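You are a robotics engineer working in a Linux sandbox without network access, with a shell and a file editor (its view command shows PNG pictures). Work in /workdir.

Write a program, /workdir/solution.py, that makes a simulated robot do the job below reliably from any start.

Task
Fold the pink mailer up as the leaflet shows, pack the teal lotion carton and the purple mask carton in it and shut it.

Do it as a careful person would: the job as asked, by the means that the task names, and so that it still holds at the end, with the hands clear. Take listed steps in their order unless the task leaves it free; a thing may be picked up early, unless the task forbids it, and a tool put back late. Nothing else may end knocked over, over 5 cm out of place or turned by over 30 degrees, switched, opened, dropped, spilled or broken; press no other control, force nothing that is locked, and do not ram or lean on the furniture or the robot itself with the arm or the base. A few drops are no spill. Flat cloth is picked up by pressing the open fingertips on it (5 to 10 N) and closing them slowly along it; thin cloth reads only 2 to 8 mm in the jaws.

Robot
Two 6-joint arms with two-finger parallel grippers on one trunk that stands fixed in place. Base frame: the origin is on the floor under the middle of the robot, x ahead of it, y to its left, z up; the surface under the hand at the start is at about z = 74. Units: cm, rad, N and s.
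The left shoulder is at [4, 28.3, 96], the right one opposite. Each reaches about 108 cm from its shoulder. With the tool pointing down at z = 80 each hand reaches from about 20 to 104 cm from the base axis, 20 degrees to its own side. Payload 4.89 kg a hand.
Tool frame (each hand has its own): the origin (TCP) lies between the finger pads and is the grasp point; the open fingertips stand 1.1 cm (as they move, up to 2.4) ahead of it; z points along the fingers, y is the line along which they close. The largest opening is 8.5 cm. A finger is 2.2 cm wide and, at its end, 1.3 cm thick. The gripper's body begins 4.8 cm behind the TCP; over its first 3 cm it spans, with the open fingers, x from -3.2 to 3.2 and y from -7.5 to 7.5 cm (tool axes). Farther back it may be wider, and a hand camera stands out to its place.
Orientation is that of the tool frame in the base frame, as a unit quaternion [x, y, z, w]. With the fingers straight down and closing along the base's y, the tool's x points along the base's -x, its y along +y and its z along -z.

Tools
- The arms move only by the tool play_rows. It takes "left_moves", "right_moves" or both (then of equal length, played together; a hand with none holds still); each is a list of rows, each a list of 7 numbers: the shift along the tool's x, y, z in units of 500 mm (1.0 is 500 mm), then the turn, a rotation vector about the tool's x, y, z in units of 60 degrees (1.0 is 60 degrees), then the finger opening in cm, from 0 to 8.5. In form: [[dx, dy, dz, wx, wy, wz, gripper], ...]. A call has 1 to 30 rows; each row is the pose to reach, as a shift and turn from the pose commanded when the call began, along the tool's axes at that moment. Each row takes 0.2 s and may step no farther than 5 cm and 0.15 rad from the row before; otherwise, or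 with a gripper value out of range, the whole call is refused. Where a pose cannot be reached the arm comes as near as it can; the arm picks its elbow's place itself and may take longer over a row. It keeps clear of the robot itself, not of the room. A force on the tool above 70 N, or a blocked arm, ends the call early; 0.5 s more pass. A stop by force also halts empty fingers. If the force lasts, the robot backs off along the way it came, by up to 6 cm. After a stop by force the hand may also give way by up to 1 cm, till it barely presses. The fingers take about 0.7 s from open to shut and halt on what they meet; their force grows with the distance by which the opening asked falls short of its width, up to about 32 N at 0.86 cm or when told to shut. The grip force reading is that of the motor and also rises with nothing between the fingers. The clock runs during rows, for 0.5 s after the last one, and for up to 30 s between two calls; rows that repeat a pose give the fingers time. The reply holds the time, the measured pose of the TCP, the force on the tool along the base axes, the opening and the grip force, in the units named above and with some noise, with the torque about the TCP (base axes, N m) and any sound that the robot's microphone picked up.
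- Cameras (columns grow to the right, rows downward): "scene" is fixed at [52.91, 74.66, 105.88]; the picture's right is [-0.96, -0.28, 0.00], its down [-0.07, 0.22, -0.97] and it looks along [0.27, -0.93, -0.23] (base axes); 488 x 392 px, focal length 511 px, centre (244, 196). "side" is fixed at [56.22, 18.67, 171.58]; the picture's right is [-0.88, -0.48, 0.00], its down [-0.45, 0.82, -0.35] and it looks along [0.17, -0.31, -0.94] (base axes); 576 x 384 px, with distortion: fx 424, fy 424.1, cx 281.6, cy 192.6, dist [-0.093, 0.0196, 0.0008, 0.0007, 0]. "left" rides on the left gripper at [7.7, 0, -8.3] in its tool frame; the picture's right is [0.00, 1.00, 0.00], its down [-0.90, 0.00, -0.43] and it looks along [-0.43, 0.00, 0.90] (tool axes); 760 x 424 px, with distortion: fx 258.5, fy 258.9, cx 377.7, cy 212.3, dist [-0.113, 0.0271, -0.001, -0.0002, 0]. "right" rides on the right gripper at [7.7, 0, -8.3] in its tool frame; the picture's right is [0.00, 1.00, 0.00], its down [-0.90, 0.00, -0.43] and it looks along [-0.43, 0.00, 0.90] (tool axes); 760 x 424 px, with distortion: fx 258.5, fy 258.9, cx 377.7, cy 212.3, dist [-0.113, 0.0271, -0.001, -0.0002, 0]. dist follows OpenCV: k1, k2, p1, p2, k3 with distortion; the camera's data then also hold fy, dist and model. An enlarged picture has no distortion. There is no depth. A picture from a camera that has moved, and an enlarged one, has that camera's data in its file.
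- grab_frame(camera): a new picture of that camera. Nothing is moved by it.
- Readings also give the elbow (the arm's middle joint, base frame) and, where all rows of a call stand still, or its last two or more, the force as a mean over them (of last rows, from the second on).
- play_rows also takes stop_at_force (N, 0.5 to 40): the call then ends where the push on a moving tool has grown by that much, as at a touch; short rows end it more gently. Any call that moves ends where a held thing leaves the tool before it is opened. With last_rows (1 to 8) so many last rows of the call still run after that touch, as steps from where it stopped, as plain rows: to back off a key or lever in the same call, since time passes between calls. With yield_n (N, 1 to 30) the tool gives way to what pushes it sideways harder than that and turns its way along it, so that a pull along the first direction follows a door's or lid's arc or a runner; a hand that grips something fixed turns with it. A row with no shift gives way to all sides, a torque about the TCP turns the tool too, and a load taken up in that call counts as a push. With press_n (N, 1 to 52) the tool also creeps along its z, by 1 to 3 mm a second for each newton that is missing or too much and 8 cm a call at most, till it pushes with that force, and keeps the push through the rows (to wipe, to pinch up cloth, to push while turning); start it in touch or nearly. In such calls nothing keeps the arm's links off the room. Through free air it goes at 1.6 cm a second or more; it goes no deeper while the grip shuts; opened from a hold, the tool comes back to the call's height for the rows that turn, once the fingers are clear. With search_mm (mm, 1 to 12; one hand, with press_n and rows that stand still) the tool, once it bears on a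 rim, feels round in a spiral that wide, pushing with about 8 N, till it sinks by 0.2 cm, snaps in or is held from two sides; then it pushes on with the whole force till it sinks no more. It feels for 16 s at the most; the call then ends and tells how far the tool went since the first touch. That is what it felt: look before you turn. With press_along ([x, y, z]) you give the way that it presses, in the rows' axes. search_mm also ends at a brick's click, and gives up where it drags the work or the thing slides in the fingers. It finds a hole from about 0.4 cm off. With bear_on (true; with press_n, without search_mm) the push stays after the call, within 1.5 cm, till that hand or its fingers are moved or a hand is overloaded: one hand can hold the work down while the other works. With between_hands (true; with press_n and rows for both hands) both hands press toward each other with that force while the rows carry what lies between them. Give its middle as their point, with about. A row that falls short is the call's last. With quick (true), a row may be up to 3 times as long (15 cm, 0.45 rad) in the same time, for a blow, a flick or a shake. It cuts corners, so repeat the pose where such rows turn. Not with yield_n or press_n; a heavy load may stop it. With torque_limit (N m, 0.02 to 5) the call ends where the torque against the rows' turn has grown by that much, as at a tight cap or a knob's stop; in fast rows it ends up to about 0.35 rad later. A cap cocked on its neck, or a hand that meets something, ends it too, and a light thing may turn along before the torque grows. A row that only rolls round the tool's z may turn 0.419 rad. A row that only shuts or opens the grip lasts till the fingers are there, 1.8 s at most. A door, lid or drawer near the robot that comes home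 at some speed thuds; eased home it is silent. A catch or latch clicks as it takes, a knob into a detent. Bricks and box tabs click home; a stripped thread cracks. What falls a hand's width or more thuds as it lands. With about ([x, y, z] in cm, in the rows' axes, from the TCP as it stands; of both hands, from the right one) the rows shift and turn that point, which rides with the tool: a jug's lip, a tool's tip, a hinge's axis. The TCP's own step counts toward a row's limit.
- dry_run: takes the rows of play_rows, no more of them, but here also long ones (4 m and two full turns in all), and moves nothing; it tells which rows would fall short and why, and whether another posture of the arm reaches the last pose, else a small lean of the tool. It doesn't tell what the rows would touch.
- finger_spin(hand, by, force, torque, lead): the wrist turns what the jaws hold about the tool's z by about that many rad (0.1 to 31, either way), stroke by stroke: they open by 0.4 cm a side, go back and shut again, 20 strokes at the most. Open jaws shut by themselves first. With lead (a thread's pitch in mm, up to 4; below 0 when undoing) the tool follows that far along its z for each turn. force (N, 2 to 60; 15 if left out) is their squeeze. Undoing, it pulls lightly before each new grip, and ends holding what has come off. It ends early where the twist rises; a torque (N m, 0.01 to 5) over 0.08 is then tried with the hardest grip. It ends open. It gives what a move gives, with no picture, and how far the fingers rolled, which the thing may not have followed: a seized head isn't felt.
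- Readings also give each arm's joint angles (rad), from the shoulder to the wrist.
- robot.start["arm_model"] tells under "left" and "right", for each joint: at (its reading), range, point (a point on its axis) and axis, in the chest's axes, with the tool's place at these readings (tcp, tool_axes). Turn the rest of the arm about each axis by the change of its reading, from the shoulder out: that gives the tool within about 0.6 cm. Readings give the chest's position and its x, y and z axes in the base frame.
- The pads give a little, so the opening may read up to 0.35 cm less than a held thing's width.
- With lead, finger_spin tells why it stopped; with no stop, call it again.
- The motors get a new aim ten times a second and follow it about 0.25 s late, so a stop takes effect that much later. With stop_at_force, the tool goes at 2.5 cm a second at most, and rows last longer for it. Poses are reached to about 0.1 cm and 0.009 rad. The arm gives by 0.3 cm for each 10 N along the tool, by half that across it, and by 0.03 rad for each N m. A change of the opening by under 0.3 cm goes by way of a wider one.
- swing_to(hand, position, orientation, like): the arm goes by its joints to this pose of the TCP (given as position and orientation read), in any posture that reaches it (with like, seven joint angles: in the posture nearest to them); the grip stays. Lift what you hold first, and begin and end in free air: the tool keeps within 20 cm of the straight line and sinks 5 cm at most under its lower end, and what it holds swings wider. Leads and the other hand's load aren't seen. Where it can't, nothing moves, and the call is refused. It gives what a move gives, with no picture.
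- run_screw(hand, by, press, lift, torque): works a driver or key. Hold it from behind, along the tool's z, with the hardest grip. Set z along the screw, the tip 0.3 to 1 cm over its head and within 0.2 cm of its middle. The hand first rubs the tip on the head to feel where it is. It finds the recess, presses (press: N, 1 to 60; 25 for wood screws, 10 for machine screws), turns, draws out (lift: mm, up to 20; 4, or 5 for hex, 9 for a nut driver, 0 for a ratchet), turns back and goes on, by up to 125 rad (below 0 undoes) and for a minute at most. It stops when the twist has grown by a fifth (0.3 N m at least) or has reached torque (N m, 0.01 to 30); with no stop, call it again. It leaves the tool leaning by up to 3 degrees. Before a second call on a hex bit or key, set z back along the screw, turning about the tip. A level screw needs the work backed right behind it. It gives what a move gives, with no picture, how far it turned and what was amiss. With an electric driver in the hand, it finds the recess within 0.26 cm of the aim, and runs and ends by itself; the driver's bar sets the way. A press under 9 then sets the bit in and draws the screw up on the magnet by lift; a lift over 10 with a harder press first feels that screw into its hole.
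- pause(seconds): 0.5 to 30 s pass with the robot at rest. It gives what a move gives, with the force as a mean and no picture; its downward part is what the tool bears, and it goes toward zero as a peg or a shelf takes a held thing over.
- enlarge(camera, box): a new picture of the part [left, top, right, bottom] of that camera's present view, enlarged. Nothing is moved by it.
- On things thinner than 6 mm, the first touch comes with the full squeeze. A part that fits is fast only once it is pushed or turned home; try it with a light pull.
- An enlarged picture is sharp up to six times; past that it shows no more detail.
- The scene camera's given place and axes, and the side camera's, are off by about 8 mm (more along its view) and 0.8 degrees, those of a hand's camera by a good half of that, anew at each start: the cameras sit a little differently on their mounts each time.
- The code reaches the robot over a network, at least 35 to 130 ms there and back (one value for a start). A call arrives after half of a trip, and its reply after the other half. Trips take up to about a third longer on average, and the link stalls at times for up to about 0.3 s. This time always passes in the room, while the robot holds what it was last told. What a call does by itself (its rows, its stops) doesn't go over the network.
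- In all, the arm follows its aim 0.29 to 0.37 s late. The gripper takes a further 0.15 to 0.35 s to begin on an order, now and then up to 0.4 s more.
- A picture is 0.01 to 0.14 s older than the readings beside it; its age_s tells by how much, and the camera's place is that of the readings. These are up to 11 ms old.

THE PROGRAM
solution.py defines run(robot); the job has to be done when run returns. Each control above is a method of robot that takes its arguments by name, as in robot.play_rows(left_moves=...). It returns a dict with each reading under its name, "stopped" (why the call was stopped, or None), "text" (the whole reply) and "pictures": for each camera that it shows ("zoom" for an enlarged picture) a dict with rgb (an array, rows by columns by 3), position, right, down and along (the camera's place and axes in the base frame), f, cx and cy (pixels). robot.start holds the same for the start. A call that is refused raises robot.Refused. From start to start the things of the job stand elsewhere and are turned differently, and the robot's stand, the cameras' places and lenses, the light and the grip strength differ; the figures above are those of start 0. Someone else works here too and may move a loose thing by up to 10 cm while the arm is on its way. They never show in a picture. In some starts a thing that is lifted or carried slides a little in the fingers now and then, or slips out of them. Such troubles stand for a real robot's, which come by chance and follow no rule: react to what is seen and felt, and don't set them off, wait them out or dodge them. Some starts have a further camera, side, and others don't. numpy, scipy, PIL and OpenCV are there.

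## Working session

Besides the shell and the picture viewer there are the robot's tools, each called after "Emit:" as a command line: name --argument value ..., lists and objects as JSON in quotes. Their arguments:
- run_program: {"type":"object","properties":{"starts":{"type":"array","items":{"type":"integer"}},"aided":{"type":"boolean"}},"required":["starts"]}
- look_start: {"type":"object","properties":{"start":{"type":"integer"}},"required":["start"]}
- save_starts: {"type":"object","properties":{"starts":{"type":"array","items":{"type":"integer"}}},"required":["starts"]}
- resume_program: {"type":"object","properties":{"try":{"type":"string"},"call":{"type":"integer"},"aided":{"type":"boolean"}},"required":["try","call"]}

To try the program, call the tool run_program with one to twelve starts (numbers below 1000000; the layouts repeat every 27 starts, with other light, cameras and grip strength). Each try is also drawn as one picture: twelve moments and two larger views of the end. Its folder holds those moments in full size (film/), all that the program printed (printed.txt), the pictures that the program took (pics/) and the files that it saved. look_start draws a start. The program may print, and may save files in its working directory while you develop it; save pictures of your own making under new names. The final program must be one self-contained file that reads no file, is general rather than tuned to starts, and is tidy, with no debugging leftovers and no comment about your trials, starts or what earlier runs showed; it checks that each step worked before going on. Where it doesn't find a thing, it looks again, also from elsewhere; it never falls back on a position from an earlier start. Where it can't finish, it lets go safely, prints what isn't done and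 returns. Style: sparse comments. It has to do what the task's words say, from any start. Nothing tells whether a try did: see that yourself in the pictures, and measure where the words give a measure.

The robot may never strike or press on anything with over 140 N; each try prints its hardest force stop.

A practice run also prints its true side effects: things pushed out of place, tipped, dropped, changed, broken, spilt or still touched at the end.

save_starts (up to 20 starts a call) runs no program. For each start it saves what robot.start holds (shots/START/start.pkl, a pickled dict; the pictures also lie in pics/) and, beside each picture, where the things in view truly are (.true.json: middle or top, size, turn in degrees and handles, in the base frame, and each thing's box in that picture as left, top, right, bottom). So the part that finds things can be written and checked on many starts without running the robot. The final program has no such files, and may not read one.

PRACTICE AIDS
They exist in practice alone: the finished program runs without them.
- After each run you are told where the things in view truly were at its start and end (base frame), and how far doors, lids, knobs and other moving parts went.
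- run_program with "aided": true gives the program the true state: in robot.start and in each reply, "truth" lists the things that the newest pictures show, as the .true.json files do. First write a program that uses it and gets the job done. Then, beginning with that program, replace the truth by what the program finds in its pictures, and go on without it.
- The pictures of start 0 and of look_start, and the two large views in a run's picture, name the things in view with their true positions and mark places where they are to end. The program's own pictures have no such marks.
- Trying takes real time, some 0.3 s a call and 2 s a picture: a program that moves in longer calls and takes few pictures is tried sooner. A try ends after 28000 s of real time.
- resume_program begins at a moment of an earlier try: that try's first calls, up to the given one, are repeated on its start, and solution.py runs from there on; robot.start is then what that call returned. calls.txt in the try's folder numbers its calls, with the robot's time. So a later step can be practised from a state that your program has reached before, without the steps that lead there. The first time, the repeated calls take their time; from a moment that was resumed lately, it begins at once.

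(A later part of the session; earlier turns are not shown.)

```bash
cd /workdir; cat > lg.sh <<'E'
#!/bin/bash
# lg.sh [pattern] [run dir] -> filtered log of the latest run
d=${2:-$(ls -d /workdir/runs/* | tail -1)}; echo $d; grep -E "${1:-.}" $d/log.txt | cut -c1-${W:-210}
E
chmod +x lg.sh; ./lg.sh
```

```text
/workdir/runs/034_start17
=== step 0 find the things after call 0
#1 t3 tour:565 l[ 61.5  22.4 113.6] r[ 61.7 -21.9 113.4] lF[-0. -1.  0.]g0.04 rF[-0. -0.  0.]g0.00 | [79.0, 14.4, 74.3] -81 t1    
#4 t7 tour:565 l[ 76.   22.1 110.4] r[ 76.1 -22.  110.5] lF[-0.  0.  0.]g0.04 rF[ 0. -0. -0.]g0.00 | [79.0, 14.4, 74.3] -81 t1 L=-1   
#7 t13 tour:565 l[ 76.   22.  110.4] r[ 76.  -22.  110.4] lF[ 0.  0. -0.]g0.04 rF[-0.  0. -0.]g0.00 | [79.0, 14.4, 74.3] -81 t1 L=-1   
  SEE teal True q[np.float64(0.0), np.float64(0.81)] [70.15 39.91] 86.5 TRUE [70.0, 39.8, 74.9] -93.0
  SEE purple True q[np.float64(0.0), np.float64(0.76)] [67.28 -12.87] 132.9 TRUE [67.3, -12.7, 74.9] -46.0
  SURVEY [np.float64(0.0), np.float64(0.76)] [78.97 14.37] -81.3  edge 58.11 centre 7.0 [-0.24 -0.07 -0.18  0.   -0.    0.  ] [ 0.04  0.09 -0.44  0.01  0.   -0.  ]
=== step 1 fold the back wall up after call 9
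#10 t33 stand_by:652 l[57.1 33.1 98.2] r[ 57.3 -18.9  98.2] lF[ 0.  0. -0.]g0.04 rF[ 0. -0.  0.]g0.00 | [79.0, 14.4, 74.3] -81 t1    
  SEE True n2 q[np.float64(0.82)] 0.2s [78.94 14.46] -81.3  
   TRUE [79.0, 14.4, 74.3] -81 t1 L=-1
  SEE teal True q[np.float64(0.77)] [69.81 39.82] 86.7 TRUE [70.0, 39.8, 74.9] -93.0
  SEE purple True q[np.float64(0.91)] [67.31 -12.79] 133.1 TRUE [67.3, -12.7, 74.9] -46.0
#13 dry choose_grasp:692 left_moves every row is in reach
#14 t39 pick:704 l[69.8 39.5 85.4] lF[ 1.  0. -0.]g8.02 rF[-0. -0. -0.]g0.00 | [79.0, 14.4, 74.3] -81 t1  teal[70.0, 39.8, 74.9]-93t0 purp[67.3, -12.7, 74.9]-46t0  
  SEE teal True q[np.float64(0.77)] [69.92 39.91] 87.0 TRUE [70.0, 39.8, 74.9] -93.0
#16 t41 pick:711 l[69.9 39.5 79.5] lF[ 0.  0. -0.]g8.02 rF[0. 0. 0.]g0.00 | [79.0, 14.4, 74.3] -81 t1  teal[70.0, 39.8, 74.9]-93t0 purp[67.3, -12.7, 74.9]-46t0  
#17 t43 pick:712 l[69.9 39.6 76.6] lF[-1. -0. -1.]g8.02 rF[ 1.  0. -0.]g0.00 | [79.0, 14.4, 74.3] -81 t1  teal[70.0, 39.8, 74.9]-93t0 purp[67.3, -12.7, 74.9]-46t0  
#18 t45 pick:713 l[69.9 39.6 76.6] lF[0. 0. 0.]g5.00 rF[ 0. -0.  0.]g0.00 | [79.0, 14.4, 74.3] -81 t1  teal[69.9, 39.8, 74.9]-93t0 purp[67.3, -12.7, 74.9]-46t0  
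#19 t46 pick:716 l[69.9 39.6 80. ] lF[ 0.  0. -0.]g5.00 rF[ 0. -0. -0.]g0.00 | [79.0, 14.4, 74.3] -81 t1  teal[69.9, 39.8, 78.3]-93t0 purp[67.3, -12.7, 74.9]-46t0  
#20 dry <genexpr>:740 left_moves every row is in reach
#21 t50 park:742 l[75.7 42.  78. ] lF[-1.  0.  0.]g5.00 rF[-0.  0. -0.]g0.00 | [79.0, 14.4, 74.3] -81 t1  teal[76.0, 42.0, 76.2]-180t0 purp[67.3, -12.7, 74.9]-46t0  
#22 t52 park:743 l[75.7 42.  76.6] lF[-0. -0.  0.]g5.00 rF[ 0. -0.  0.]g0.00 | [79.0, 14.4, 74.3] -81 t1  teal[76.0, 42.0, 74.9]-180t0 purp[67.3, -12.7, 74.9]-46t0  STOP stopped in row 5 (left hand): the force 
#23 t53 park:745 l[75.7 42.  76.6] lF[ 0. -0.  0.]g7.01 rF[ 0. -0. -0.]g0.00 | [79.0, 14.4, 74.3] -81 t1  teal[76.0, 42.0, 74.9]-180t0 purp[67.3, -12.7, 74.9]-46t0  
#24 t55 park:746 l[75.7 42.  90.6] lF[1. 0. 0.]g7.01 rF[-0. -1. -0.]g0.00 | [79.0, 14.4, 74.3] -81 t1  teal[76.0, 42.0, 74.9]-180t0 purp[67.3, -12.7, 74.9]-46t0  
#25 t57 stand_by:652 l[57.4 33.  98.2] r[ 57.3 -18.9  98.2] lF[-1. -0.  0.]g0.01 rF[ 0. -0. -0.]g0.00 | [79.0, 14.4, 74.3] -81 t1    
  SEE True n2 q[np.float64(0.82)] 0.1s [78.93 14.48] -81.3  
   TRUE [79.0, 14.4, 74.3] -81 t1 L=-1
  SEE teal True q[np.float64(0.78)] [75.68 41.84] 0.8 TRUE [76.0, 42.0, 74.9] -180.0
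#28 dry choose_grasp:692 left_moves every row is in reach
#29 dry choose_grasp:692 right_moves every row is in reach
#30 t63 pick:704 r[ 67.3 -12.8  85.6] lF[-0. -0.  0.]g0.01 rF[ 0.  0. -0.]g6.45 | [79.0, 14.4, 74.3] -81 t1  teal[76.0, 42.0, 74.9]-180t0 purp[67.3, -12.7, 74.9]-46t0  
  SEE purple True q[np.float64(0.86)] [67.49 -12.91] 133.6 TRUE [67.3, -12.7, 74.9] -46.0
#32 t64 pick:711 r[ 67.5 -12.9  79.8] lF[ 0.  1. -0.]g0.01 rF[ 0.  0. -1.]g6.45 | [79.0, 14.4, 74.3] -81 t1  teal[76.0, 42.0, 74.9]-180t0 purp[67.3, -12.7, 74.9]-46t0  
#33 t66 pick:712 r[ 67.5 -13.   76.8] lF[ 0. -0.  1.]g0.01 rF[ 0.  0. -1.]g6.45 | [79.0, 14.4, 74.3] -81 t1  teal[76.0, 42.0, 74.9]-180t0 purp[67.3, -12.7, 74.9]-46t0  
#34 t68 pick:713 r[ 67.6 -13.   76.8] lF[-0. -0.  0.]g0.01 rF[0. 0. 0.]g3.31 | [79.0, 14.4, 74.3] -81 t1  teal[76.0, 42.0, 74.9]-180t0 purp[67.3, -12.7, 75.0]-46t1  
#35 t70 pick:716 r[ 67.5 -13.   80.2] lF[-0. -0. -0.]g0.01 rF[-1.  0. -0.]g3.31 | [79.0, 14.4, 74.3] -81 t1  teal[76.0, 42.0, 74.9]-180t0 purp[67.3, -12.7, 78.4]-46t1  
#36 dry <genexpr>:740 right_moves every row is in reach
#37 t72 park:742 r[ 78.1 -20.   78.2] lF[ 0.  0. -0.]g0.01 rF[-0.  0. -0.]g3.31 | [79.0, 14.4, 74.3] -81 t1  teal[76.0, 42.0, 74.9]-180t0 purp[77.8, -20.1, 76.4]0t1  
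#38 t74 park:743 r[ 78.2 -20.   76.9] lF[-0. -0.  0.]g0.01 rF[ 0. -0.  1.]g3.31 | [79.0, 14.4, 74.3] -81 t1  teal[76.0, 42.0, 74.9]-180t0 purp[77.8, -20.0, 75.0]0t1  
#39 t76 park:745 r[ 78.2 -20.   76.8] lF[-0.  0. -0.]g0.01 rF[-0. -0.  0.]g5.41 | [79.0, 14.4, 74.3] -81 t1  teal[76.0, 42.0, 74.9]-180t0 purp[77.8, -20.0, 74.9]0t0  
#40 t77 park:746 r[ 78.  -20.   90.8] lF[-0.  0.  0.]g0.01 rF[ 0. -1. -0.]g5.41 | [79.0, 14.4, 74.3] -81 t1  teal[76.0, 42.0, 74.9]-180t0 purp[77.8, -20.0, 74.9]0t0  
#41 t80 stand_by:652 l[57.4 33.  98.1] r[ 57.3 -19.   97.9] lF[-0.  0. -0.]g0.01 rF[-1.  0.  0.]g0.00 | [79.0, 14.4, 74.3] -81 t1    
  SEE True n2 q[np.float64(0.82)] 0.1s [78.93 14.48] -81.3  
   TRUE [79.0, 14.4, 74.3] -81 t1 L=-1
  SEE purple True q[np.float64(0.95)] [77.79 -19.98] 0.0 TRUE [77.8, -20.0, 74.9] 0.0
#44 dry choose_grasp:692 right_moves every row is in reach
#45 t84 slide:838 l[75.5 33.6 79.5] r[80.9 -4.5 79.4] lF[ 0.  0. -0.]g0.01 rF[0. 0. 0.]g0.00 | [79.0, 14.4, 74.3] -81 t1 rw=1   
#46 t86 slide:839 l[76.2 32.8 77.1] r[81.6 -3.7 77. ] lF[ 0.  0. -0.]g0.01 rF[0. 0. 0.]g0.00 | [79.0, 14.4, 74.4] -81 t0 ro=-1 rw=1   
  SEE False n2 q[np.float64(0.44), np.float64(0.44)] 0.5s [78.93 14.48] -81.3  
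   TRUE [79.0, 14.4, 74.4] -81 t0 L=-1 ro=-1 rw=1
#49 t91 slide:842 l[62.9 26.1 76.8] r[68.8 -9.7 76.8] lF[ 5.  3. 14.]g0.01 rF[10.  6. 24.]g0.00 | [69.0, 9.6, 74.3] -79 t0 lo=-2 ri=1   
#50 t93 slide:844 l[62.8 26.  86.3] r[68.4 -9.6 85.5] lF[-0. -0. -0.]g0.01 rF[ 0. -1.  0.]g0.00 | [68.7, 9.5, 74.3] -79 t1 lo=-1   
#51 t95 stand_by:652 l[57.4 32.9 97.6] r[ 57.3 -18.7  97.3] lF[-1.  0. -0.]g0.01 rF[-1. -0.  0.]g0.00 | [68.7, 9.5, 74.3] -79 t1 lo=-1   
  SEE True n2 q[np.float64(0.75)] 0.2s [68.49 9.53] -79.4  
   TRUE [68.7, 9.5, 74.3] -79 t1 L=-1 lo=-1 rw=1
  SEE teal True q[np.float64(0.8)] [75.67 41.86] 1.0 TRUE [76.0, 42.0, 74.9] -180.0
  SEE purple True q[np.float64(0.95)] [76.35 -20.04] -4.8 TRUE [76.5, -20.0, 74.9] -5.0
#54 dry choose_grasp:692 left_moves every row is in reach
#55 dry choose_grasp:692 right_moves every row is in reach
#56 t101 slide:838 l[84.8 18.6 78.5] r[70.8 -9.5 78. ] lF[ 0. -0. -0.]g0.01 rF[ 0.  0. -0.]g0.00 | [68.7, 9.5, 74.3] -79 t1 L=-1 T=1 lo=-1 rw=1   
#57 t103 slide:839 l[85.4 18.  77. ] r[71.2 -9.1 76.9] lF[-1.  1.  2.]g0.01 rF[-1. -1.  3.]g0.00 | [68.7, 9.6, 74.2] -80 t0 T=2 ro=-1 rw=1   
  SEE False n2 q[np.float64(0.52), np.float64(0.52)] 0.5s [68.49 9.53] -79.4  
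   TRUE [68.7, 9.6, 74.2] -80 t0 T=2 ro=-1 rw=1
#60 t107 slide:842 l[78.9 14.6 76.9] r[ 65.1 -12.   76.8] lF[ 4.  4. 11.]g0.01 rF[ 8.  3. 22.]g0.00 | [63.8, 6.9, 74.2] -78 t0 T=2 ro=-1 ri=1 rw=1   
#61 t108 slide:844 l[78.8 14.5 86.2] r[ 65.1 -11.9  85.5] lF[-1. -0. -0.]g0.01 rF[-1.  0. -0.]g0.00 | [63.7, 6.8, 74.3] -78 t1 L=-1 T=1 rw=1   
#62 t111 stand_by:652 l[57.5 33.  97.6] r[ 57.5 -18.7  97.2] lF[-1.  0.  0.]g0.01 rF[-0. -0.  0.]g0.00 | [63.7, 6.8, 74.3] -78 t1    
  SEE True n2 q[np.float64(0.8)] 0.1s [63.71 6.82] -78.4  
   TRUE [63.7, 6.8, 74.3] -78 t1 T=2 rw=1
  SEE teal True q[np.float64(0.82)] [75.68 41.86] 1.1 TRUE [76.0, 42.0, 74.9] -180.0
  SEE purple True q[np.float64(0.57)] [73.42 -20.66] -11.0 TRUE [72.5, -20.5, 74.9] -11.0
#65 dry choose_grasp:692 left_moves every row is in reach
#66 dry choose_grasp:692 right_moves every row is in reach
#67 t116 pick:704 r[ 73.2 -20.7  84.4] lF[ 0.  0. -0.]g0.01 rF[ 1. -0. -0.]g6.43 | [63.7, 6.8, 74.3] -78 t1 rw=1 teal[76.0, 42.0, 74.9]-180t0 purp[72.5, -20.5, 74.9]-11t0  
  SEE purple False q[np.float64(0.76), np.float64(0.21)] [73.42 -20.66] -11.0 TRUE [72.5, -20.5, 74.9] -11.0
#69 t118 pick:711 r[ 73.2 -20.8  78.4] lF[0. 0. 0.]g0.01 rF[0. 1. 1.]g6.43 | [63.7, 6.8, 74.3] -78 t1 rw=1 teal[76.0, 42.0, 74.9]-180t0 purp[72.5, -20.5, 74.9]-11t0  
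#70 t120 pick:712 r[ 72.9 -20.7  75.9] lF[-1.  0. -0.]g0.01 rF[ 0. -1.  2.]g6.43 | [63.7, 6.8, 74.3] -78 t1 rw=1 teal[76.0, 42.0, 74.9]-180t0 purp[72.5, -20.5, 74.9]-11t0  STOP stopped in row 3 (right hand): th
PRINT move the purple mask carton aside: the right hand met something unexpected
#71 t121 retreat:663 l[ 56.5  35.8 103.9] lF[0. 0. 0.]g0.01 rF[ 0. -1.  2.]g6.43 | [63.7, 6.8, 74.3] -78 t1 L=-1 rw=1   
#72 t124 retreat:663 r[ 73.1 -20.6  98.6] lF[-0. -0. -0.]g0.01 rF[ 1. -0. -0.]g6.43 | [63.7, 6.8, 74.3] -78 t1 rw=1   
#73 t127 stand_by:652 l[57.4 32.9 98.1] r[ 57.2 -18.9  97.9] lF[ 0. -0. -0.]g0.01 rF[-1.  0.  0.]g0.01 | [63.7, 6.8, 74.3] -78 t1    
  SEE True n2 q[np.float64(0.81)] 0.2s [63.70 6.82] -78.4  
   TRUE [63.7, 6.8, 74.3] -78 t1 T=2 rw=1
  SEE purple True q[np.float64(0.85)] [72.50 -20.47] -10.6 TRUE [72.5, -20.5, 74.9] -11.0
#76 dry choose_grasp:692 right_moves every row is in reach
#77 t131 pick:704 r[ 72.4 -20.7  85.5] lF[-0. -0. -0.]g0.01 rF[ 0.  0. -0.]g6.39 | [63.7, 6.8, 74.3] -78 t1 rw=1 teal[76.0, 42.0, 74.9]-180t0 purp[72.5, -20.5, 74.9]-11t0  
  SEE purple False q[np.float64(0.77), np.float64(0.79)] [72.50 -20.47] -10.6 TRUE [72.5, -20.5, 74.9] -11.0
#79 t133 pick:711 r[ 72.5 -20.6  79.5] lF[ 0. -0.  0.]g0.01 rF[-0. -0. -0.]g6.39 | [63.7, 6.8, 74.3] -78 t1 rw=1 teal[76.0, 42.0, 74.9]-180t0 purp[72.5, -20.5, 74.9]-11t0  
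#80 t134 pick:712 r[ 72.5 -20.5  76.5] lF[-1.  0. -0.]g0.01 rF[ 1. -0. -0.]g6.39 | [63.7, 6.8, 74.3] -78 t1 rw=1 teal[76.0, 42.0, 74.9]-180t0 purp[72.5, -20.5, 74.9]-11t0  
#81 t136 pick:713 r[ 72.5 -20.5  76.5] lF[-0. -0. -0.]g0.01 rF[-0.  0.  0.]g3.36 | [63.7, 6.8, 74.3] -78 t1 rw=1 teal[76.0, 42.0, 74.9]-180t0 purp[72.5, -20.5, 75.0]-11t0  
#82 t138 pick:716 r[ 72.6 -20.4  80. ] lF[ 0.  1. -1.]g0.01 rF[-0.  0. -1.]g3.36 | [63.7, 6.8, 74.3] -78 t1 rw=1 teal[76.0, 42.0, 74.9]-180t0 purp[72.5, -20.4, 78.4]-11t0  
#83 dry <genexpr>:740 right_moves every row is in reach
#84 t139 park:742 r[ 78.2 -20.   77.9] lF[-1.  1.  0.]g0.01 rF[-1.  1.  1.]g3.36 | [65.0, 3.9, 74.3] -70 t1 rw=1 teal[76.0, 42.0, 74.9]-180t0 purp[78.2, -20.0, 76.3]0t0  
#85 t140 park:743 r[ 78.2 -20.   77.9] lF[ 0. -1. -0.]g0.01 rF[-0. -0.  0.]g3.36 | [65.1, 3.8, 74.3] -70 t1 rw=1 teal[76.0, 42.0, 74.9]-180t0 purp[78.2, -20.0, 76.3]0t0  STOP stopped in row 2 (right hand): the 
#86 t142 park:745 r[ 78.2 -20.   78. ] lF[-0. -0.  0.]g0.01 rF[-0. -0. -0.]g5.45 | [65.1, 3.8, 74.3] -70 t1 rw=1 teal[76.0, 42.0, 74.9]-180t0 purp[77.7, -20.1, 74.9]-1t0  
#87 t144 park:746 r[ 78.2 -19.9  92.1] lF[-1.  0.  0.]g0.01 rF[ 1. -1.  1.]g5.39 | [65.1, 3.8, 74.3] -70 t1 rw=1 teal[76.0, 42.0, 74.9]-180t0 purp[77.7, -20.1, 74.9]-1t0  
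#88 t146 stand_by:652 l[57.4 32.9 98.1] r[ 57.4 -18.9  98.4] lF[ 0.  0. -0.]g0.01 rF[-1. -0.  0.]g0.00 | [65.1, 3.8, 74.3] -70 t1    
  SEE True n2 q[np.float64(0.82)] 0.2s [65.12 3.79] -70.0  
   TRUE [65.1, 3.8, 74.3] -70 t1 T=2 rw=1
  SEE purple True q[np.float64(0.95)] [77.64 -20.12] -0.5 TRUE [77.7, -20.1, 74.9] -1.0
#91 dry choose_grasp:692 right_moves every row is in reach
#92 t150 slide:838 l[80.1 15.3 79.2] r[ 70.8 -14.4  79.2] lF[ 0.  0. -0.]g0.01 rF[-0. -0. -0.]g0.00 | [65.1, 3.8, 74.3] -70 t1 L=-1 T=1 rw=1   
#93 t153 slide:839 l[80.8 14.6 77.1] r[ 71.4 -13.7  77. ] lF[-0.  0.  1.]g0.01 rF[ 0.  0. -0.]g0.00 | [65.1, 3.8, 74.2] -70 t0 T=2 rw=1   
  SEE False n2 q[np.float64(0.5), np.float64(0.5)] 0.5s [65.12 3.79] -70.0  
   TRUE [65.1, 3.8, 74.2] -70 t0 T=2 rw=1
#96 t158 slide:842 l[69.8 20.2 76.7] r[83.9 -5.3 76.9] lF[ 9. -1. 21.]g0.01 rF[-0. -1.  0.]g0.00 | [61.2, 2.5, 74.2] -44 t0 T=2 rw=1   
#97 t159 slide:844 l[69.7 20.1 85.6] r[83.9 -5.4 86.9] lF[ 0. -0. -0.]g0.01 rF[ 1. -0. -0.]g0.00 | [61.0, 2.5, 74.3] -43 t1 L=-1 T=1 rw=1   
#98 t162 stand_by:652 l[57.5 32.9 97.5] r[ 57.4 -18.9  98.3] lF[-0.  0. -0.]g0.01 rF[-1. -0.  0.]g0.00 | [61.0, 2.5, 74.3] -43 t1 L=-1   
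  SEE True n2 q[np.float64(0.12), np.float64(0.81)] 0.5s [61.00 2.47] -43.3  
   TRUE [61.0, 2.5, 74.3] -43 t1 L=-1 T=2 rw=1
  SEE teal True q[np.float64(0.77)] [75.64 41.82] 1.0 TRUE [76.0, 42.0, 74.9] -180.0
  SEE purple True q[np.float64(0.95)] [77.61 -20.11] -0.4 TRUE [77.7, -20.1, 74.9] -1.0
#101 dry choose_grasp:692 left_moves every row is in reach
#102 dry choose_grasp:692 right_moves every row is in reach
#103 t167 slide:838 l[76.1 20.1 77.9] r[ 73.9 -10.8  79.2] lF[-1. -0.  1.]g0.01 rF[ 0.  0. -0.]g0.00 | [62.6, 4.8, 74.3] -47 t1 L=-1 T=2 rw=1   
#104 t170 slide:839 l[76.3 19.9 77.2] r[ 74.5 -10.1  76.9] lF[-2. -0.  3.]g0.01 rF[0. 0. 0.]g0.00 | [62.9, 5.2, 74.3] -48 t0 L=-1 T=2 ro=-1   
  SEE True n2 q[np.float64(0.13), np.float64(0.56)] 0.5s [63.05 5.21] -48.0  
   TRUE [62.9, 5.2, 74.4] -48 t0 T=2 ro=-1 ri=1 rw=1
PRINT slide the blank to the edge: the mailer has moved
#107 t174 retreat:663 l[74.5 22.1 99.4] lF[-1.  0.  0.]g0.01 rF[-1. -0.  3.]g0.00 | [62.9, 5.2, 74.4] -48 t0 T=1 ro=-1 rw=1   
#108 t177 retreat:663 r[ 72.7 -12.2  99.1] lF[-0.  0. -0.]g0.01 rF[ 0.  0. -0.]g0.00 | [62.9, 5.2, 74.3] -48 t1 L=-1 T=1 rw=1   
#109 t179 stand_by:652 l[57.3 32.7 98.1] r[ 57.5 -18.8  98.2] lF[-1.  0.  0.]g0.01 rF[-1. -0. -0.]g0.00 | [62.9, 5.2, 74.3] -48 t1 L=-1   
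  SEE True n2 q[np.float64(0.8)] 0.2s [62.91 5.20] -48.0  
   TRUE [62.9, 5.2, 74.3] -48 t1 L=-1 T=2 rw=1
  SEE teal True q[np.float64(0.77)] [75.66 41.85] 1.0 TRUE [76.0, 42.0, 74.9] -180.0
  SEE purple True q[np.float64(0.94)] [77.62 -20.08] -0.4 TRUE [77.7, -20.1, 74.9] -1.0
#112 dry choose_grasp:692 left_moves every row is in reach
#113 dry choose_grasp:692 right_moves every row is in reach
#114 t184 slide:838 l[79.7 21.4 79.1] r[74.7 -9.2 79.2] lF[-1. -0.  2.]g0.01 rF[ 0.  0. -0.]g0.00 | [64.4, 7.2, 74.3] -51 t1 L=-1 T=2   
#115 t187 slide:839 l[79.8 21.3 78.5] r[75.4 -8.5 76.9] lF[-2.  0.  3.]g0.01 rF[ 0. -0.  0.]g0.00 | [64.7, 7.5, 74.3] -52 t0 L=-1 T=2 ro=-1   
  SEE False n2 q[np.float64(0.15), np.float64(0.5)] 0.5s [62.91 5.20] -48.0  
   TRUE [64.7, 7.5, 74.4] -52 t0 L=-1 T=2 ro=-1 rw=1
#118 t193 slide:842 l[64.5 26.2 76.7] r[85.2  5.8 76.7] lF[ 8.  1. 19.]g0.01 rF[-1.  0.  1.]g0.00 | [61.9, 5.6, 74.2] -25 t0 T=2 rw=1   
#119 t195 slide:844 l[64.3 26.2 85.8] r[85.3  5.8 86.7] lF[-0. -0.  0.]g0.01 rF[-0.  0.  0.]g0.00 | [61.8, 5.6, 74.3] -25 t1 L=-1 T=1 rw=1   
#120 t198 stand_by:652 l[57.2 32.8 97.4] r[ 57.6 -19.   98.2] lF[-0. -0. -0.]g0.01 rF[-1. -0. -0.]g0.00 | [61.7, 5.6, 74.3] -25 t1 L=-1 T=1   
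  SEE True n2 q[np.float64(0.12), np.float64(0.83)] 0.5s [61.78 5.70] -25.4  
   TRUE [61.7, 5.6, 74.3] -25 t1 L=-1 T=2 ro=-1 rw=1
  SEE teal True q[np.float64(0.58)] [75.96 41.85] 0.1 TRUE [76.0, 42.0, 74.9] -180.0
< truncated lines 141-512 >
...teal True q[np.float64(0.71)] [64.72 55.47] 3.1 TRUE [64.7, 55.7, 74.9] -179.0
  SEE purple True q[np.float64(0.96)] [77.59 -20.12] -0.5 TRUE [77.7, -20.1, 74.9] -1.0
#454 dry choose_grasp:692 left_moves every row is in reach
#455 dry choose_grasp:692 right_moves every row is in reach
#456 t700 slide:838 l[62.8 32.2 79.2] r[65.2 -1.8 79.3] lF[-0. -1.  1.]g0.00 rF[ 0. -0.  0.]g0.00 | [60.9, 10.8, 74.4] -10 t1 L=-2 T=2   
#457 t702 slide:839 l[63.  31.9 78.4] r[66.  -1.1 77. ] lF[-1. -1.  3.]g0.00 rF[0. 0. 0.]g0.00 | [60.9, 11.0, 74.4] -11 t1 L=-2 T=2   
  SEE True n2 q[np.float64(0.45), np.float64(0.61)] 0.5s [60.99 11.15] -10.7  
   TRUE [60.9, 11.0, 74.4] -11 t1 L=-2 T=2
PRINT slide the blank to the edge: the mailer has moved
#460 t706 retreat:663 l[61.  34.1 99.9] lF[ 0. -0. -1.]g0.00 rF[-0. -1.  0.]g0.00 | [60.9, 11.0, 74.3] -11 t1 T=1   
#461 t710 retreat:663 r[63.9 -3.1 99.5] lF[0. 0. 0.]g0.00 rF[ 1. -0. -0.]g0.00 | [60.9, 11.0, 74.4] -11 t1 L=-2 T=1   
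#462 t712 stand_by:652 l[57.3 32.9 98. ] r[ 57.4 -18.8  98. ] lF[-0. -1.  0.]g0.00 rF[-1. -0. -0.]g0.00 | [60.8, 11.0, 74.4] -11 t1 L=-2 T=2 rw=1   
  SEE True n2 q[np.float64(0.81)] 0.2s [60.86 11.10] -10.8  
   TRUE [60.8, 11.0, 74.4] -11 t1 L=-2 T=2 rw=1
  SEE teal True q[np.float64(0.81)] [64.67 55.44] 2.7 TRUE [64.7, 55.7, 74.9] -179.0
  SEE purple True q[np.float64(0.94)] [77.60 -20.09] -0.4 TRUE [77.7, -20.1, 74.9] -1.0
#465 dry choose_grasp:692 left_moves every row is in reach
#466 dry choose_grasp:692 right_moves every row is in reach
#467 t716 slide:838 l[64.6 34.9 79. ] r[64.5  0.9 79.3] lF[ 0. -0.  0.]g0.00 rF[ 0.  0. -0.]g0.00 | [60.8, 14.0, 74.4] -15 t1 L=-2 T=2   
#468 t719 slide:839 l[64.8 34.7 78.6] r[65.2  1.6 77.1] lF[-2. -1.  4.]g0.00 rF[ 0.  0. -0.]g0.00 | [60.8, 14.1, 74.4] -15 t1 L=-2 T=2   
  SEE True n2 q[np.float64(0.32), np.float64(0.59)] 0.4s [60.89 14.29] -15.2  
   TRUE [60.8, 14.1, 74.4] -15 t1 L=-2 T=2
PRINT slide the blank to the edge: the mailer has moved
#471 t723 retreat:663 l[62.9 36.7 99.7] lF[-0.  0.  1.]g0.00 rF[ 0. -0.  0.]g0.00 | [60.8, 14.1, 74.4] -15 t1 L=-2 T=2   
#472 t726 retreat:663 r[63.2 -0.3 99.4] lF[-0. -0. -0.]g0.00 rF[-0.  0. -0.]g0.00 | [60.8, 14.1, 74.3] -15 t1 L=-1   
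#473 t728 stand_by:652 l[57.4 33.  97.9] r[ 57.3 -18.8  98.1] lF[-0.  0. -0.]g0.00 rF[-0. -1. -0.]g0.00 | [60.8, 14.1, 74.3] -15 t1 L=-1   
  SEE True n2 q[np.float64(0.85)] 0.2s [60.82 14.19] -15.2  
   TRUE [60.8, 14.1, 74.3] -15 t1 L=-1
  SEE teal True q[np.float64(0.86)] [64.68 55.47] 2.7 TRUE [64.7, 55.7, 74.9] -179.0
  SEE purple True q[np.float64(0.96)] [77.59 -20.12] -0.5 TRUE [77.7, -20.1, 74.9] -1.0
#476 dry choose_grasp:692 left_moves every row is in reach
#477 dry choose_grasp:692 right_moves every row is in reach
#478 t733 slide:838 l[66.4 37.4 79. ] r[63.5  3.6 79.1] lF[ 0. -1.  1.]g0.00 rF[ 0.  0. -0.]g0.00 | [61.0, 17.0, 74.3] -19 t1 L=-1   
#479 t736 slide:839 l[66.6 37.2 78.6] r[64.2  4.3 77. ] lF[-3. -1.  4.]g0.00 rF[0. 0. 0.]g0.00 | [61.1, 17.1, 74.3] -19 t1 L=-1   
  SEE True n2 q[np.float64(0.23), np.float64(0.57)] 0.3s [61.06 17.28] -19.4  
   TRUE [61.1, 17.1, 74.3] -19 t1 L=-1
PRINT slide the blank to the edge: the mailer has moved
#482 t740 retreat:663 l[64.7 39.3 99.9] lF[ 0. -0. -1.]g0.00 rF[0. 0. 2.]g0.00 | [61.1, 17.2, 74.3] -19 t1    
#483 t743 retreat:663 r[62.2  2.4 99.1] lF[-0.  0. -0.]g0.00 rF[ 0.  0. -0.]g0.00 | [61.1, 17.2, 74.3] -19 t1 L=-1   
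#484 t745 stand_by:652 l[57.6 33.1 98. ] r[ 57.4 -18.9  98. ] lF[-0.  0. -0.]g0.00 rF[-1. -0.  0.]g0.00 | [61.1, 17.2, 74.3] -19 t1 L=-1   
  SEE True n2 q[np.float64(0.84)] 0.2s [61.14 17.19] -19.2  
   TRUE [61.1, 17.2, 74.3] -19 t1 L=-1
  SEE teal True q[np.float64(0.84)] [64.68 55.44] 2.9 TRUE [64.7, 55.7, 74.9] -179.0
  SEE purple True q[np.float64(0.95)] [77.61 -20.11] -0.4 TRUE [77.7, -20.1, 74.9] -1.0
#487 dry choose_grasp:692 left_moves every row is in reach
#488 dry choose_grasp:692 right_moves every row is in reach
#489 t750 slide:838 l[68.2 39.9 78.9] r[63.4  6.5 79.1] lF[-1. -0.  1.]g0.00 rF[ 0.  0. -0.]g0.00 | [61.5, 20.0, 74.3] -23 t1 L=-1   
#490 t753 slide:839 l[68.4 39.8 78.3] r[64.1  7.2 76.9] lF[-2. -1.  3.]g0.00 rF[-0.  0.  1.]g0.00 | [61.6, 20.3, 74.3] -23 t1 L=-1   
  SEE False n2 q[np.float64(0.19), np.float64(0.53)] 0.5s [61.14 17.19] -19.2  
   TRUE [61.6, 20.3, 74.3] -23 t1 L=-1
#493 t757 slide:842 l[72.2 25.  77.3] r[67.8 -6.5 76.7] lF[ 0.  0. -0.]g0.00 rF[-3. 10. 16.]g0.00 | [61.7, 20.0, 74.3] -23 t1 L=-1   
#494 t759 slide:844 l[72.2 25.1 87.2] r[67.8 -6.8 85.9] lF[ 1. -1. -0.]g0.00 rF[ 0. -1.  1.]g0.00 | [61.7, 20.0, 74.3] -23 t1 L=-1   
#495 t761 stand_by:652 l[57.2 33.  98.4] r[ 57.5 -19.1  97.5] lF[-1. -0. -0.]g0.00 rF[-1. -0.  0.]g0.00 | [61.7, 20.0, 74.3] -23 t1 L=-1   
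  SEE False n2 q[np.float64(0.13), np.float64(0.21)] 0.5s [64.63 2.75] -19.2  
   TRUE [61.7, 20.0, 74.3] -23 t1 L=-1
#498 t764 tour:565 l[ 59.5  36.  116.4] r[ 59.5 -35.8 115.8] lF[-0.  0.  1.]g0.00 rF[-0. -1.  1.]g0.00 | [61.7, 20.0, 74.3] -23 t1 L=-1   
#501 t767 tour:565 l[ 63.4  13.  117.3] r[ 63.6 -12.9 116.4] lF[ 0. -1.  0.]g0.00 rF[0. 1. 0.]g0.00 | [61.7, 20.0, 74.3] -23 t1    
#504 t771 tour:565 l[ 72.1  34.  113.4] r[ 71.9 -34.  112.7] lF[ 1.  0. -0.]g0.00 rF[-0. -0. -0.]g0.00 | [61.7, 20.0, 74.3] -23 t1 L=-1   
#507 t776 stand_by:652 l[57.4 32.9 98.3] r[ 57.4 -19.1  97.4] lF[-0. -0. -0.]g0.00 rF[-0.  0. -0.]g0.00 | [61.7, 20.0, 74.3] -23 t1 L=-1   
  SEE True n6 q[np.float64(0.11), np.float64(0.82)] 2.1s [61.72 20.02] -23.2  
   TRUE [61.7, 20.0, 74.3] -23 t1 L=-1
  SEE teal True q[np.float64(0.74)] [64.64 55.62] 1.2 TRUE [64.7, 55.7, 74.9] -179.0
  SEE purple True q[np.float64(0.92)] [77.71 -20.21] -1.1 TRUE [77.7, -20.1, 74.9] -1.0
#508 dry choose_grasp:692 left_moves every row is in reach
#509 dry choose_grasp:692 right_moves every row is in reach
#510 t782 slide:838 l[70.3 42.3 79.3] r[63.4  8.8 78.5] lF[-0. -1.  1.]g0.00 rF[-0. -0. -0.]g0.00 | [62.3, 22.5, 74.3] -26 t1 L=-1   
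#511 t785 slide:839 l[70.6 42.1 78.6] r[64.1  9.4 76.8] lF[-1. -1.  2.]g0.00 rF[-1. -1.  2.]g0.00 | [62.5, 22.9, 74.3] -27 t1 L=-1   
  SEE True n2 q[np.float64(0.14), np.float64(0.57)] 0.5s [62.48 23.12] -27.2  
   TRUE [62.5, 22.9, 74.3] -27 t1 L=-1
PRINT slide the blank to the edge: the mailer has moved
#514 t789 retreat:663 l[68.5 44.  99.9] lF[-0.  0.  1.]g0.00 rF[1. 1. 4.]g0.00 | [62.5, 23.0, 74.3] -27 t1 L=-1   
#515 t792 retreat:663 r[62.1  7.6 99.1] lF[ 0. -0. -0.]g0.00 rF[-0.  0.  0.]g0.00 | [62.5, 23.0, 74.3] -27 t1 L=-1   
#516 t795 stand_by:652 l[57.5 33.1 98.2] r[ 57.3 -18.9  97.9] lF[-0. -0. -0.]g0.00 rF[-0. -1. -0.]g0.00 | [62.5, 22.9, 74.3] -27 t1 L=-1   
  SEE True n2 q[np.float64(0.82)] 0.1s [62.53 22.98] -26.9  
   TRUE [62.5, 22.9, 74.3] -27 t1 L=-1
  SEE teal True q[np.float64(0.86)] [64.65 55.48] 3.0 TRUE [64.7, 55.7, 74.9] -179.0
  SEE purple True q[np.float64(0.94)] [77.57 -20.09] -0.4 TRUE [77.7, -20.1, 74.9] -1.0
#519 dry choose_grasp:692 left_moves every row is in reach
#520 dry choose_grasp:692 right_moves every row is in reach
#521 t800 slide:838 l[72.5 44.9 79. ] r[63.3 12.  79. ] lF[-0. -0.  0.]g0.00 rF[ 0. -0. -0.]g0.00 | [63.3, 25.7, 74.3] -31 t1 L=-1   
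#522 t802 slide:839 l[72.7 44.6 78.4] r[64.  12.8 76.9] lF[-2. -1.  3.]g0.00 rF[-0. -0.  1.]g0.00 | [63.5, 26.0, 74.3] -31 t1 L=-1   
  SEE True n2 q[np.float64(0.15), np.float64(0.58)] 0.5s [63.57 26.17] -31.2  
   TRUE [63.5, 26.0, 74.3] -31 t1 L=-1
PRINT slide the blank to the edge: the mailer has moved
#525 t806 retreat:663 l[70.7 46.6 99.8] lF[ 0. -0. -1.]g0.00 rF[-0.  0.  6.]g0.00 | [63.6, 26.0, 74.3] -31 t1 L=-1   
#526 t809 retreat:663 r[62.  10.6 99.1] lF[-0.  0.  0.]g0.00 rF[ 1. -0. -0.]g0.00 | [63.6, 26.0, 74.3] -31 t1 L=-1   
#527 t812 stand_by:652 l[57.4 33.  98. ] r[ 57.2 -19.2  98. ] lF[-0. -0. -0.]g0.00 rF[-1. -1. -0.]g0.00 | [63.6, 26.0, 74.3] -31 t1 L=-1   
  SEE True n2 q[np.float64(0.82)] 0.2s [63.61 26.06] -31.0  
   TRUE [63.6, 26.0, 74.3] -31 t1 L=-1
  SEE teal True q[np.float64(0.86)] [64.68 55.49] 2.9 TRUE [64.7, 55.7, 74.9] -179.0
  SEE purple True q[np.float64(0.96)] [77.59 -20.11] -0.4 TRUE [77.7, -20.1, 74.9] -1.0
#530 dry choose_grasp:692 left_moves every row is in reach
#531 dry choose_grasp:692 right_moves every row is in reach
#532 t817 slide:838 l[74.9 46.8 79.1] r[63.6 15.1 78.9] lF[ 0. -0.  0.]g0.00 rF[0. 0. 0.]g0.00 | [64.4, 28.5, 74.3] -34 t1 L=-1   
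#533 t820 slide:839 l[75.2 46.5 78.4] r[64.2 15.8 76.9] lF[-2. -0.  3.]g0.00 rF[-0. -0.  1.]g0.00 | [64.6, 28.8, 74.3] -35 t1 L=-1   
  SEE True n2 q[np.float64(0.14), np.float64(0.57)] 0.5s [64.63 28.97] -35.1  
   TRUE [64.6, 28.8, 74.3] -35 t1 L=-1
PRINT slide the blank to the edge: the mailer has moved
#536 t824 retreat:663 l[73.3 48.5 99.9] lF[-0. -1. -0.]g0.00 rF[2. 0. 5.]g0.00 | [64.6, 28.8, 74.3] -35 t1    
#537 t827 retreat:663 r[62.2 13.9 99. ] lF[0. 1. 0.]g0.00 rF[0. 0. 0.]g0.00 | [64.6, 28.8, 74.3] -35 t1 L=-1   
#538 t830 stand_by:652 l[57.6 33.  98.2] r[ 57.4 -19.   97.9] lF[-0. -0. -0.]g0.00 rF[-0. -1.  0.]g0.00 | [64.6, 28.8, 74.3] -35 t1 L=-1   
  SEE True n2 q[np.float64(0.82)] 0.2s [64.62 28.83] -34.9  
   TRUE [64.6, 28.8, 74.3] -35 t1 L=-1
  SEE teal True q[np.float64(0.83)] [64.66 55.46] 2.5 TRUE [64.7, 55.7, 74.9] -179.0
  SEE purple True q[np.float64(0.94)] [77.65 -20.11] -0.4 TRUE [77.7, -20.1, 74.9] -1.0
#541 dry choose_grasp:692 left_moves every row is in reach
#542 dry choose_grasp:692 right_moves every row is in reach
#543 t836 slide:838 l[77.4 48.7 79.1] r[64.  17.8 78.9] lF[-1. -0.  1.]g0.00 rF[ 0. -0. -0.]g0.00 | [65.6, 31.1, 74.3] -38 t1 L=-1   
#544 t838 slide:839 l[77.6 48.4 78.4] r[64.8 18.5 76.9] lF[-2. -0.  3.]g0.00 rF[-0. -0.  1.]g0.00 | [65.8, 31.4, 74.3] -39 t1 L=-1   
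  SEE False n2 q[np.float64(0.16), np.float64(0.55)] 0.5s [64.62 28.83] -34.9  
   TRUE [65.8, 31.4, 74.3] -39 t1 L=-1
#547 t846 slide:842 l[77.1 24.1 76.9] r[64.1 -4.6 76.7] lF[1. 1. 1.]g0.00 rF[ 2. 13. 20.]g0.00 | [65.8, 30.3, 74.2] -38 t0 B=2 L=-3   
#548 t847 slide:842 l[76.7 22.6 77.4] r[63.7 -7.  76.7] lF[0. 0. 0.]g0.00 rF[ 0. 11. 21.]g0.00 | [65.8, 30.3, 74.3] -38 t1 L=-1   
#549 t849 slide:844 l[76.8 22.7 87.5] r[63.7 -7.2 85.8] lF[ 0.  0. -0.]g0.00 rF[ 0.  0. -0.]g0.00 | [65.8, 30.3, 74.3] -38 t1 L=-1   
#550 t852 stand_by:652 l[57.4 33.  98.3] r[ 57.5 -19.   97.4] lF[-1.  0.  0.]g0.00 rF[-1. -0.  0.]g0.00 | [65.8, 30.3, 74.3] -38 t1 L=-1   
  SEE False n2 q[np.float64(0.05), np.float64(0.06)] 0.5s [63.53 3.31] -34.9  
   TRUE [65.8, 30.3, 74.3] -38 t1 L=-1
#553 t855 tour:565 l[ 59.4  36.2 116.4] r[ 59.7 -35.8 115.8] lF[-1.  0. -0.]g0.00 rF[ 0. -1.  0.]g0.00 | [65.8, 30.3, 74.3] -38 t1    
#556 t857 tour:565 l[ 63.6  13.1 117.2] r[ 63.5 -12.7 116.4] lF[ 0. -1.  0.]g0.00 rF[ 0.  1. -0.]g0.00 | [65.8, 30.3, 74.3] -38 t1    
#559 t862 tour:565 l[ 72.2  34.  113.5] r[ 72.2 -33.7 112.7] lF[-0. -0. -0.]g0.00 rF[ 0. -0. -0.]g0.00 | [65.8, 30.3, 74.3] -38 t1 L=-1   
#562 t866 stand_by:652 l[57.5 32.8 98.3] r[ 57.4 -18.9  97.4] lF[0. 0. 0.]g0.00 rF[0. 0. 0.]g0.00 | [65.8, 30.3, 74.3] -38 t1 L=-1   
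  SEE True n6 q[np.float64(0.1), np.float64(0.83)] 2.3s [65.83 30.30] -37.7  
   TRUE [65.8, 30.3, 74.3] -38 t1 L=-1
  SEE teal True q[np.float64(0.83)] [64.88 56.27] 4.8 TRUE [64.7, 56.3, 74.9] -174.0
  SEE purple True q[np.float64(0.93)] [77.66 -20.20] -1.2 TRUE [77.7, -20.1, 74.9] -1.0
#563 dry choose_grasp:692 left_moves every row is in reach
#564 dry choose_grasp:692 right_moves every row is in reach
#565 t873 slide:838 l[79.6 49.6 79.2] r[64.4 19.  77.6] lF[-1. -0.  2.]g0.00 rF[ 0. -0. -0.]g0.00 | [66.9, 32.5, 74.3] -41 t1 L=-1   
#566 t876 slide:839 l[79.7 49.3 78.8] r[64.8 19.3 76.8] lF[-3. -0.  4.]g0.00 rF[-1. -1.  4.]g0.00 | [67.0, 32.6, 74.3] -41 t1 L=-1   
  SEE False n2 q[np.float64(0.22), np.float64(0.5)] 0.5s [65.83 30.30] -37.7  
   TRUE [67.0, 32.6, 74.3] -41 t1 L=-1
#569 t884 slide:842 l[78.  23.6 77.1] r[62.9 -5.2 76.7] lF[-1. -0.  1.]g0.00 rF[-1. 13. 22.]g0.00 | [66.9, 31.6, 74.3] -40 t1 L=-2   
#570 t885 slide:842 l[77.4 22.3 78.2] r[62.3 -7.6 76.7] lF[1. 0. 1.]g0.00 rF[ 2. 13. 22.]g0.00 | [66.9, 31.5, 74.3] -40 t1 L=-1   
#571 t886 slide:844 l[77.4 22.3 88.2] r[62.4 -7.9 85.6] lF[ 0.  1. -0.]g0.00 rF[ 1. -0.  1.]g0.00 | [66.9, 31.5, 74.3] -40 t1 L=-1   
#572 t889 stand_by:652 l[57.5 32.9 98.2] r[ 57.4 -19.   97.5] lF[-1.  0.  0.]g0.00 rF[-1.  0.  0.]g0.00 | [66.9, 31.5, 74.3] -40 t1 L=-1   
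  SEE False n2 q[np.float64(0.04), np.float64(0.07)] 0.5s [63.35 3.44] -37.7  
   TRUE [66.9, 31.5, 74.3] -40 t1 L=-1
#575 t892 tour:565 l[ 59.4  36.1 116.1] r[ 59.4 -35.8 115.9] lF[0. 0. 1.]g0.00 rF[-0. -1.  1.]g0.00 | [66.9, 31.5, 74.3] -40 t1    
#578 t895 tour:565 l[ 63.6  13.  117.3] r[ 63.7 -12.5 116.4] lF[ 0. -1.  0.]g0.00 rF[0. 1. 0.]g0.00 | [66.9, 31.5, 74.3] -40 t1    
#581 t899 tour:565 l[ 72.   33.9 113.4] r[ 72.4 -34.  112.6] lF[ 0.  0. -0.]g0.00 rF[-0. -0.  0.]g0.00 | [66.9, 31.5, 74.3] -40 t1 L=-1   
#584 t904 stand_by:652 l[57.6 32.9 98.2] r[ 57.5 -19.   97.4] lF[-0. -0. -0.]g0.00 rF[ 0.  0. -0.]g0.00 | [66.9, 31.5, 74.3] -40 t1 L=-1   
  SEE False n6 q[np.float64(0.1), np.float64(0.23)] 2.3s [63.35 3.44] -37.7  
   TRUE [66.9, 31.5, 74.3] -40 t1 L=-1
PRINT fold the back wall up: the mailer is not found in the shape expected
#585 t907 retreat:663 l[ 56.5  35.8 104.6] lF[-1. -0.  0.]g0.00 rF[-0.  0.  0.]g0.00 | [66.9, 31.5, 74.3] -40 t1 L=-1   
#586 t909 retreat:663 r[ 56.6 -21.8 103.8] lF[-0.  0. -0.]g0.00 rF[ 1. -1. -0.]g0.00 | [66.9, 31.5, 74.3] -40 t1 L=-1   
#587 t911 stand_by:652 l[57.1 32.8 98.1] r[ 57.4 -19.1  98.2] lF[ 1. -0. -0.]g0.00 rF[ 0.  0. -0.]g0.00 | [66.9, 31.5, 74.3] -40 t1 L=-1   
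  SEE False n2 q[np.float64(0.02), np.float64(0.02), np.float64(0.03), np.float64(0.04), np.float64(0.06), np.float64(0.08), np.float64(0.09), np.float64(0.07)] 2.7s [63.35 3.44] -37.7  
   TRUE [66.9, 31.5, 74.3] -40 t1 L=-1
#590 t916 tour:565 l[ 59.2  35.9 116.2] r[ 59.3 -36.  116.3] lF[-0.  0.  0.]g0.00 rF[-0. -1.  0.]g0.00 | [66.9, 31.5, 74.3] -40 t1    
#593 t918 tour:565 l[ 63.4  12.9 117.1] r[ 63.2 -13.2 117.5] lF[ 0. -1.  0.]g0.00 rF[0. 1. 0.]g0.00 | [66.9, 31.5, 74.3] -40 t1    
#596 t923 tour:565 l[ 71.9  34.  113.4] r[ 71.9 -34.3 113.4] lF[0. 0. 0.]g0.00 rF[ 0. -0. -0.]g0.00 | [66.9, 31.5, 74.3] -40 t1 L=-1   
#599 t927 stand_by:652 l[57.1 33.1 98.2] r[ 57.3 -19.   98.3] lF[ 0. -0. -0.]g0.00 rF[-0.  0. -0.]g0.00 | [66.9, 31.5, 74.3] -40 t1 L=-1   
  SEE False n6 q[np.float64(0.02), np.float64(0.03), np.float64(0.03), np.float64(0.09), np.float64(0.24), np.float64(0.27), np.float64(0.16), np.float64(0.24)] 9.9s [63.35 3.44] -37.7  
   TRUE [66.9, 31.5, 74.3] -40 t1 L=-1
=== step 2 fold the front wall up after call 599
PRINT Stopped: the mailer is not found in the shape expected. Not done: fold the back wall up, fold the front wall up.
#600 t938 retreat:663 l[ 56.1  35.7 104.5] lF[ 1. -0. -0.]g0.00 rF[1. 1. 0.]g0.00 | [66.8, 31.5, 74.3] -40 t1 L=-1   
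#601 t940 retreat:663 r[ 56.3 -21.7 104.6] lF[0. 0. 1.]g0.00 rF[-1. -0.  0.]g0.00 | [66.8, 31.5, 74.3] -40 t1 L=-1   
```

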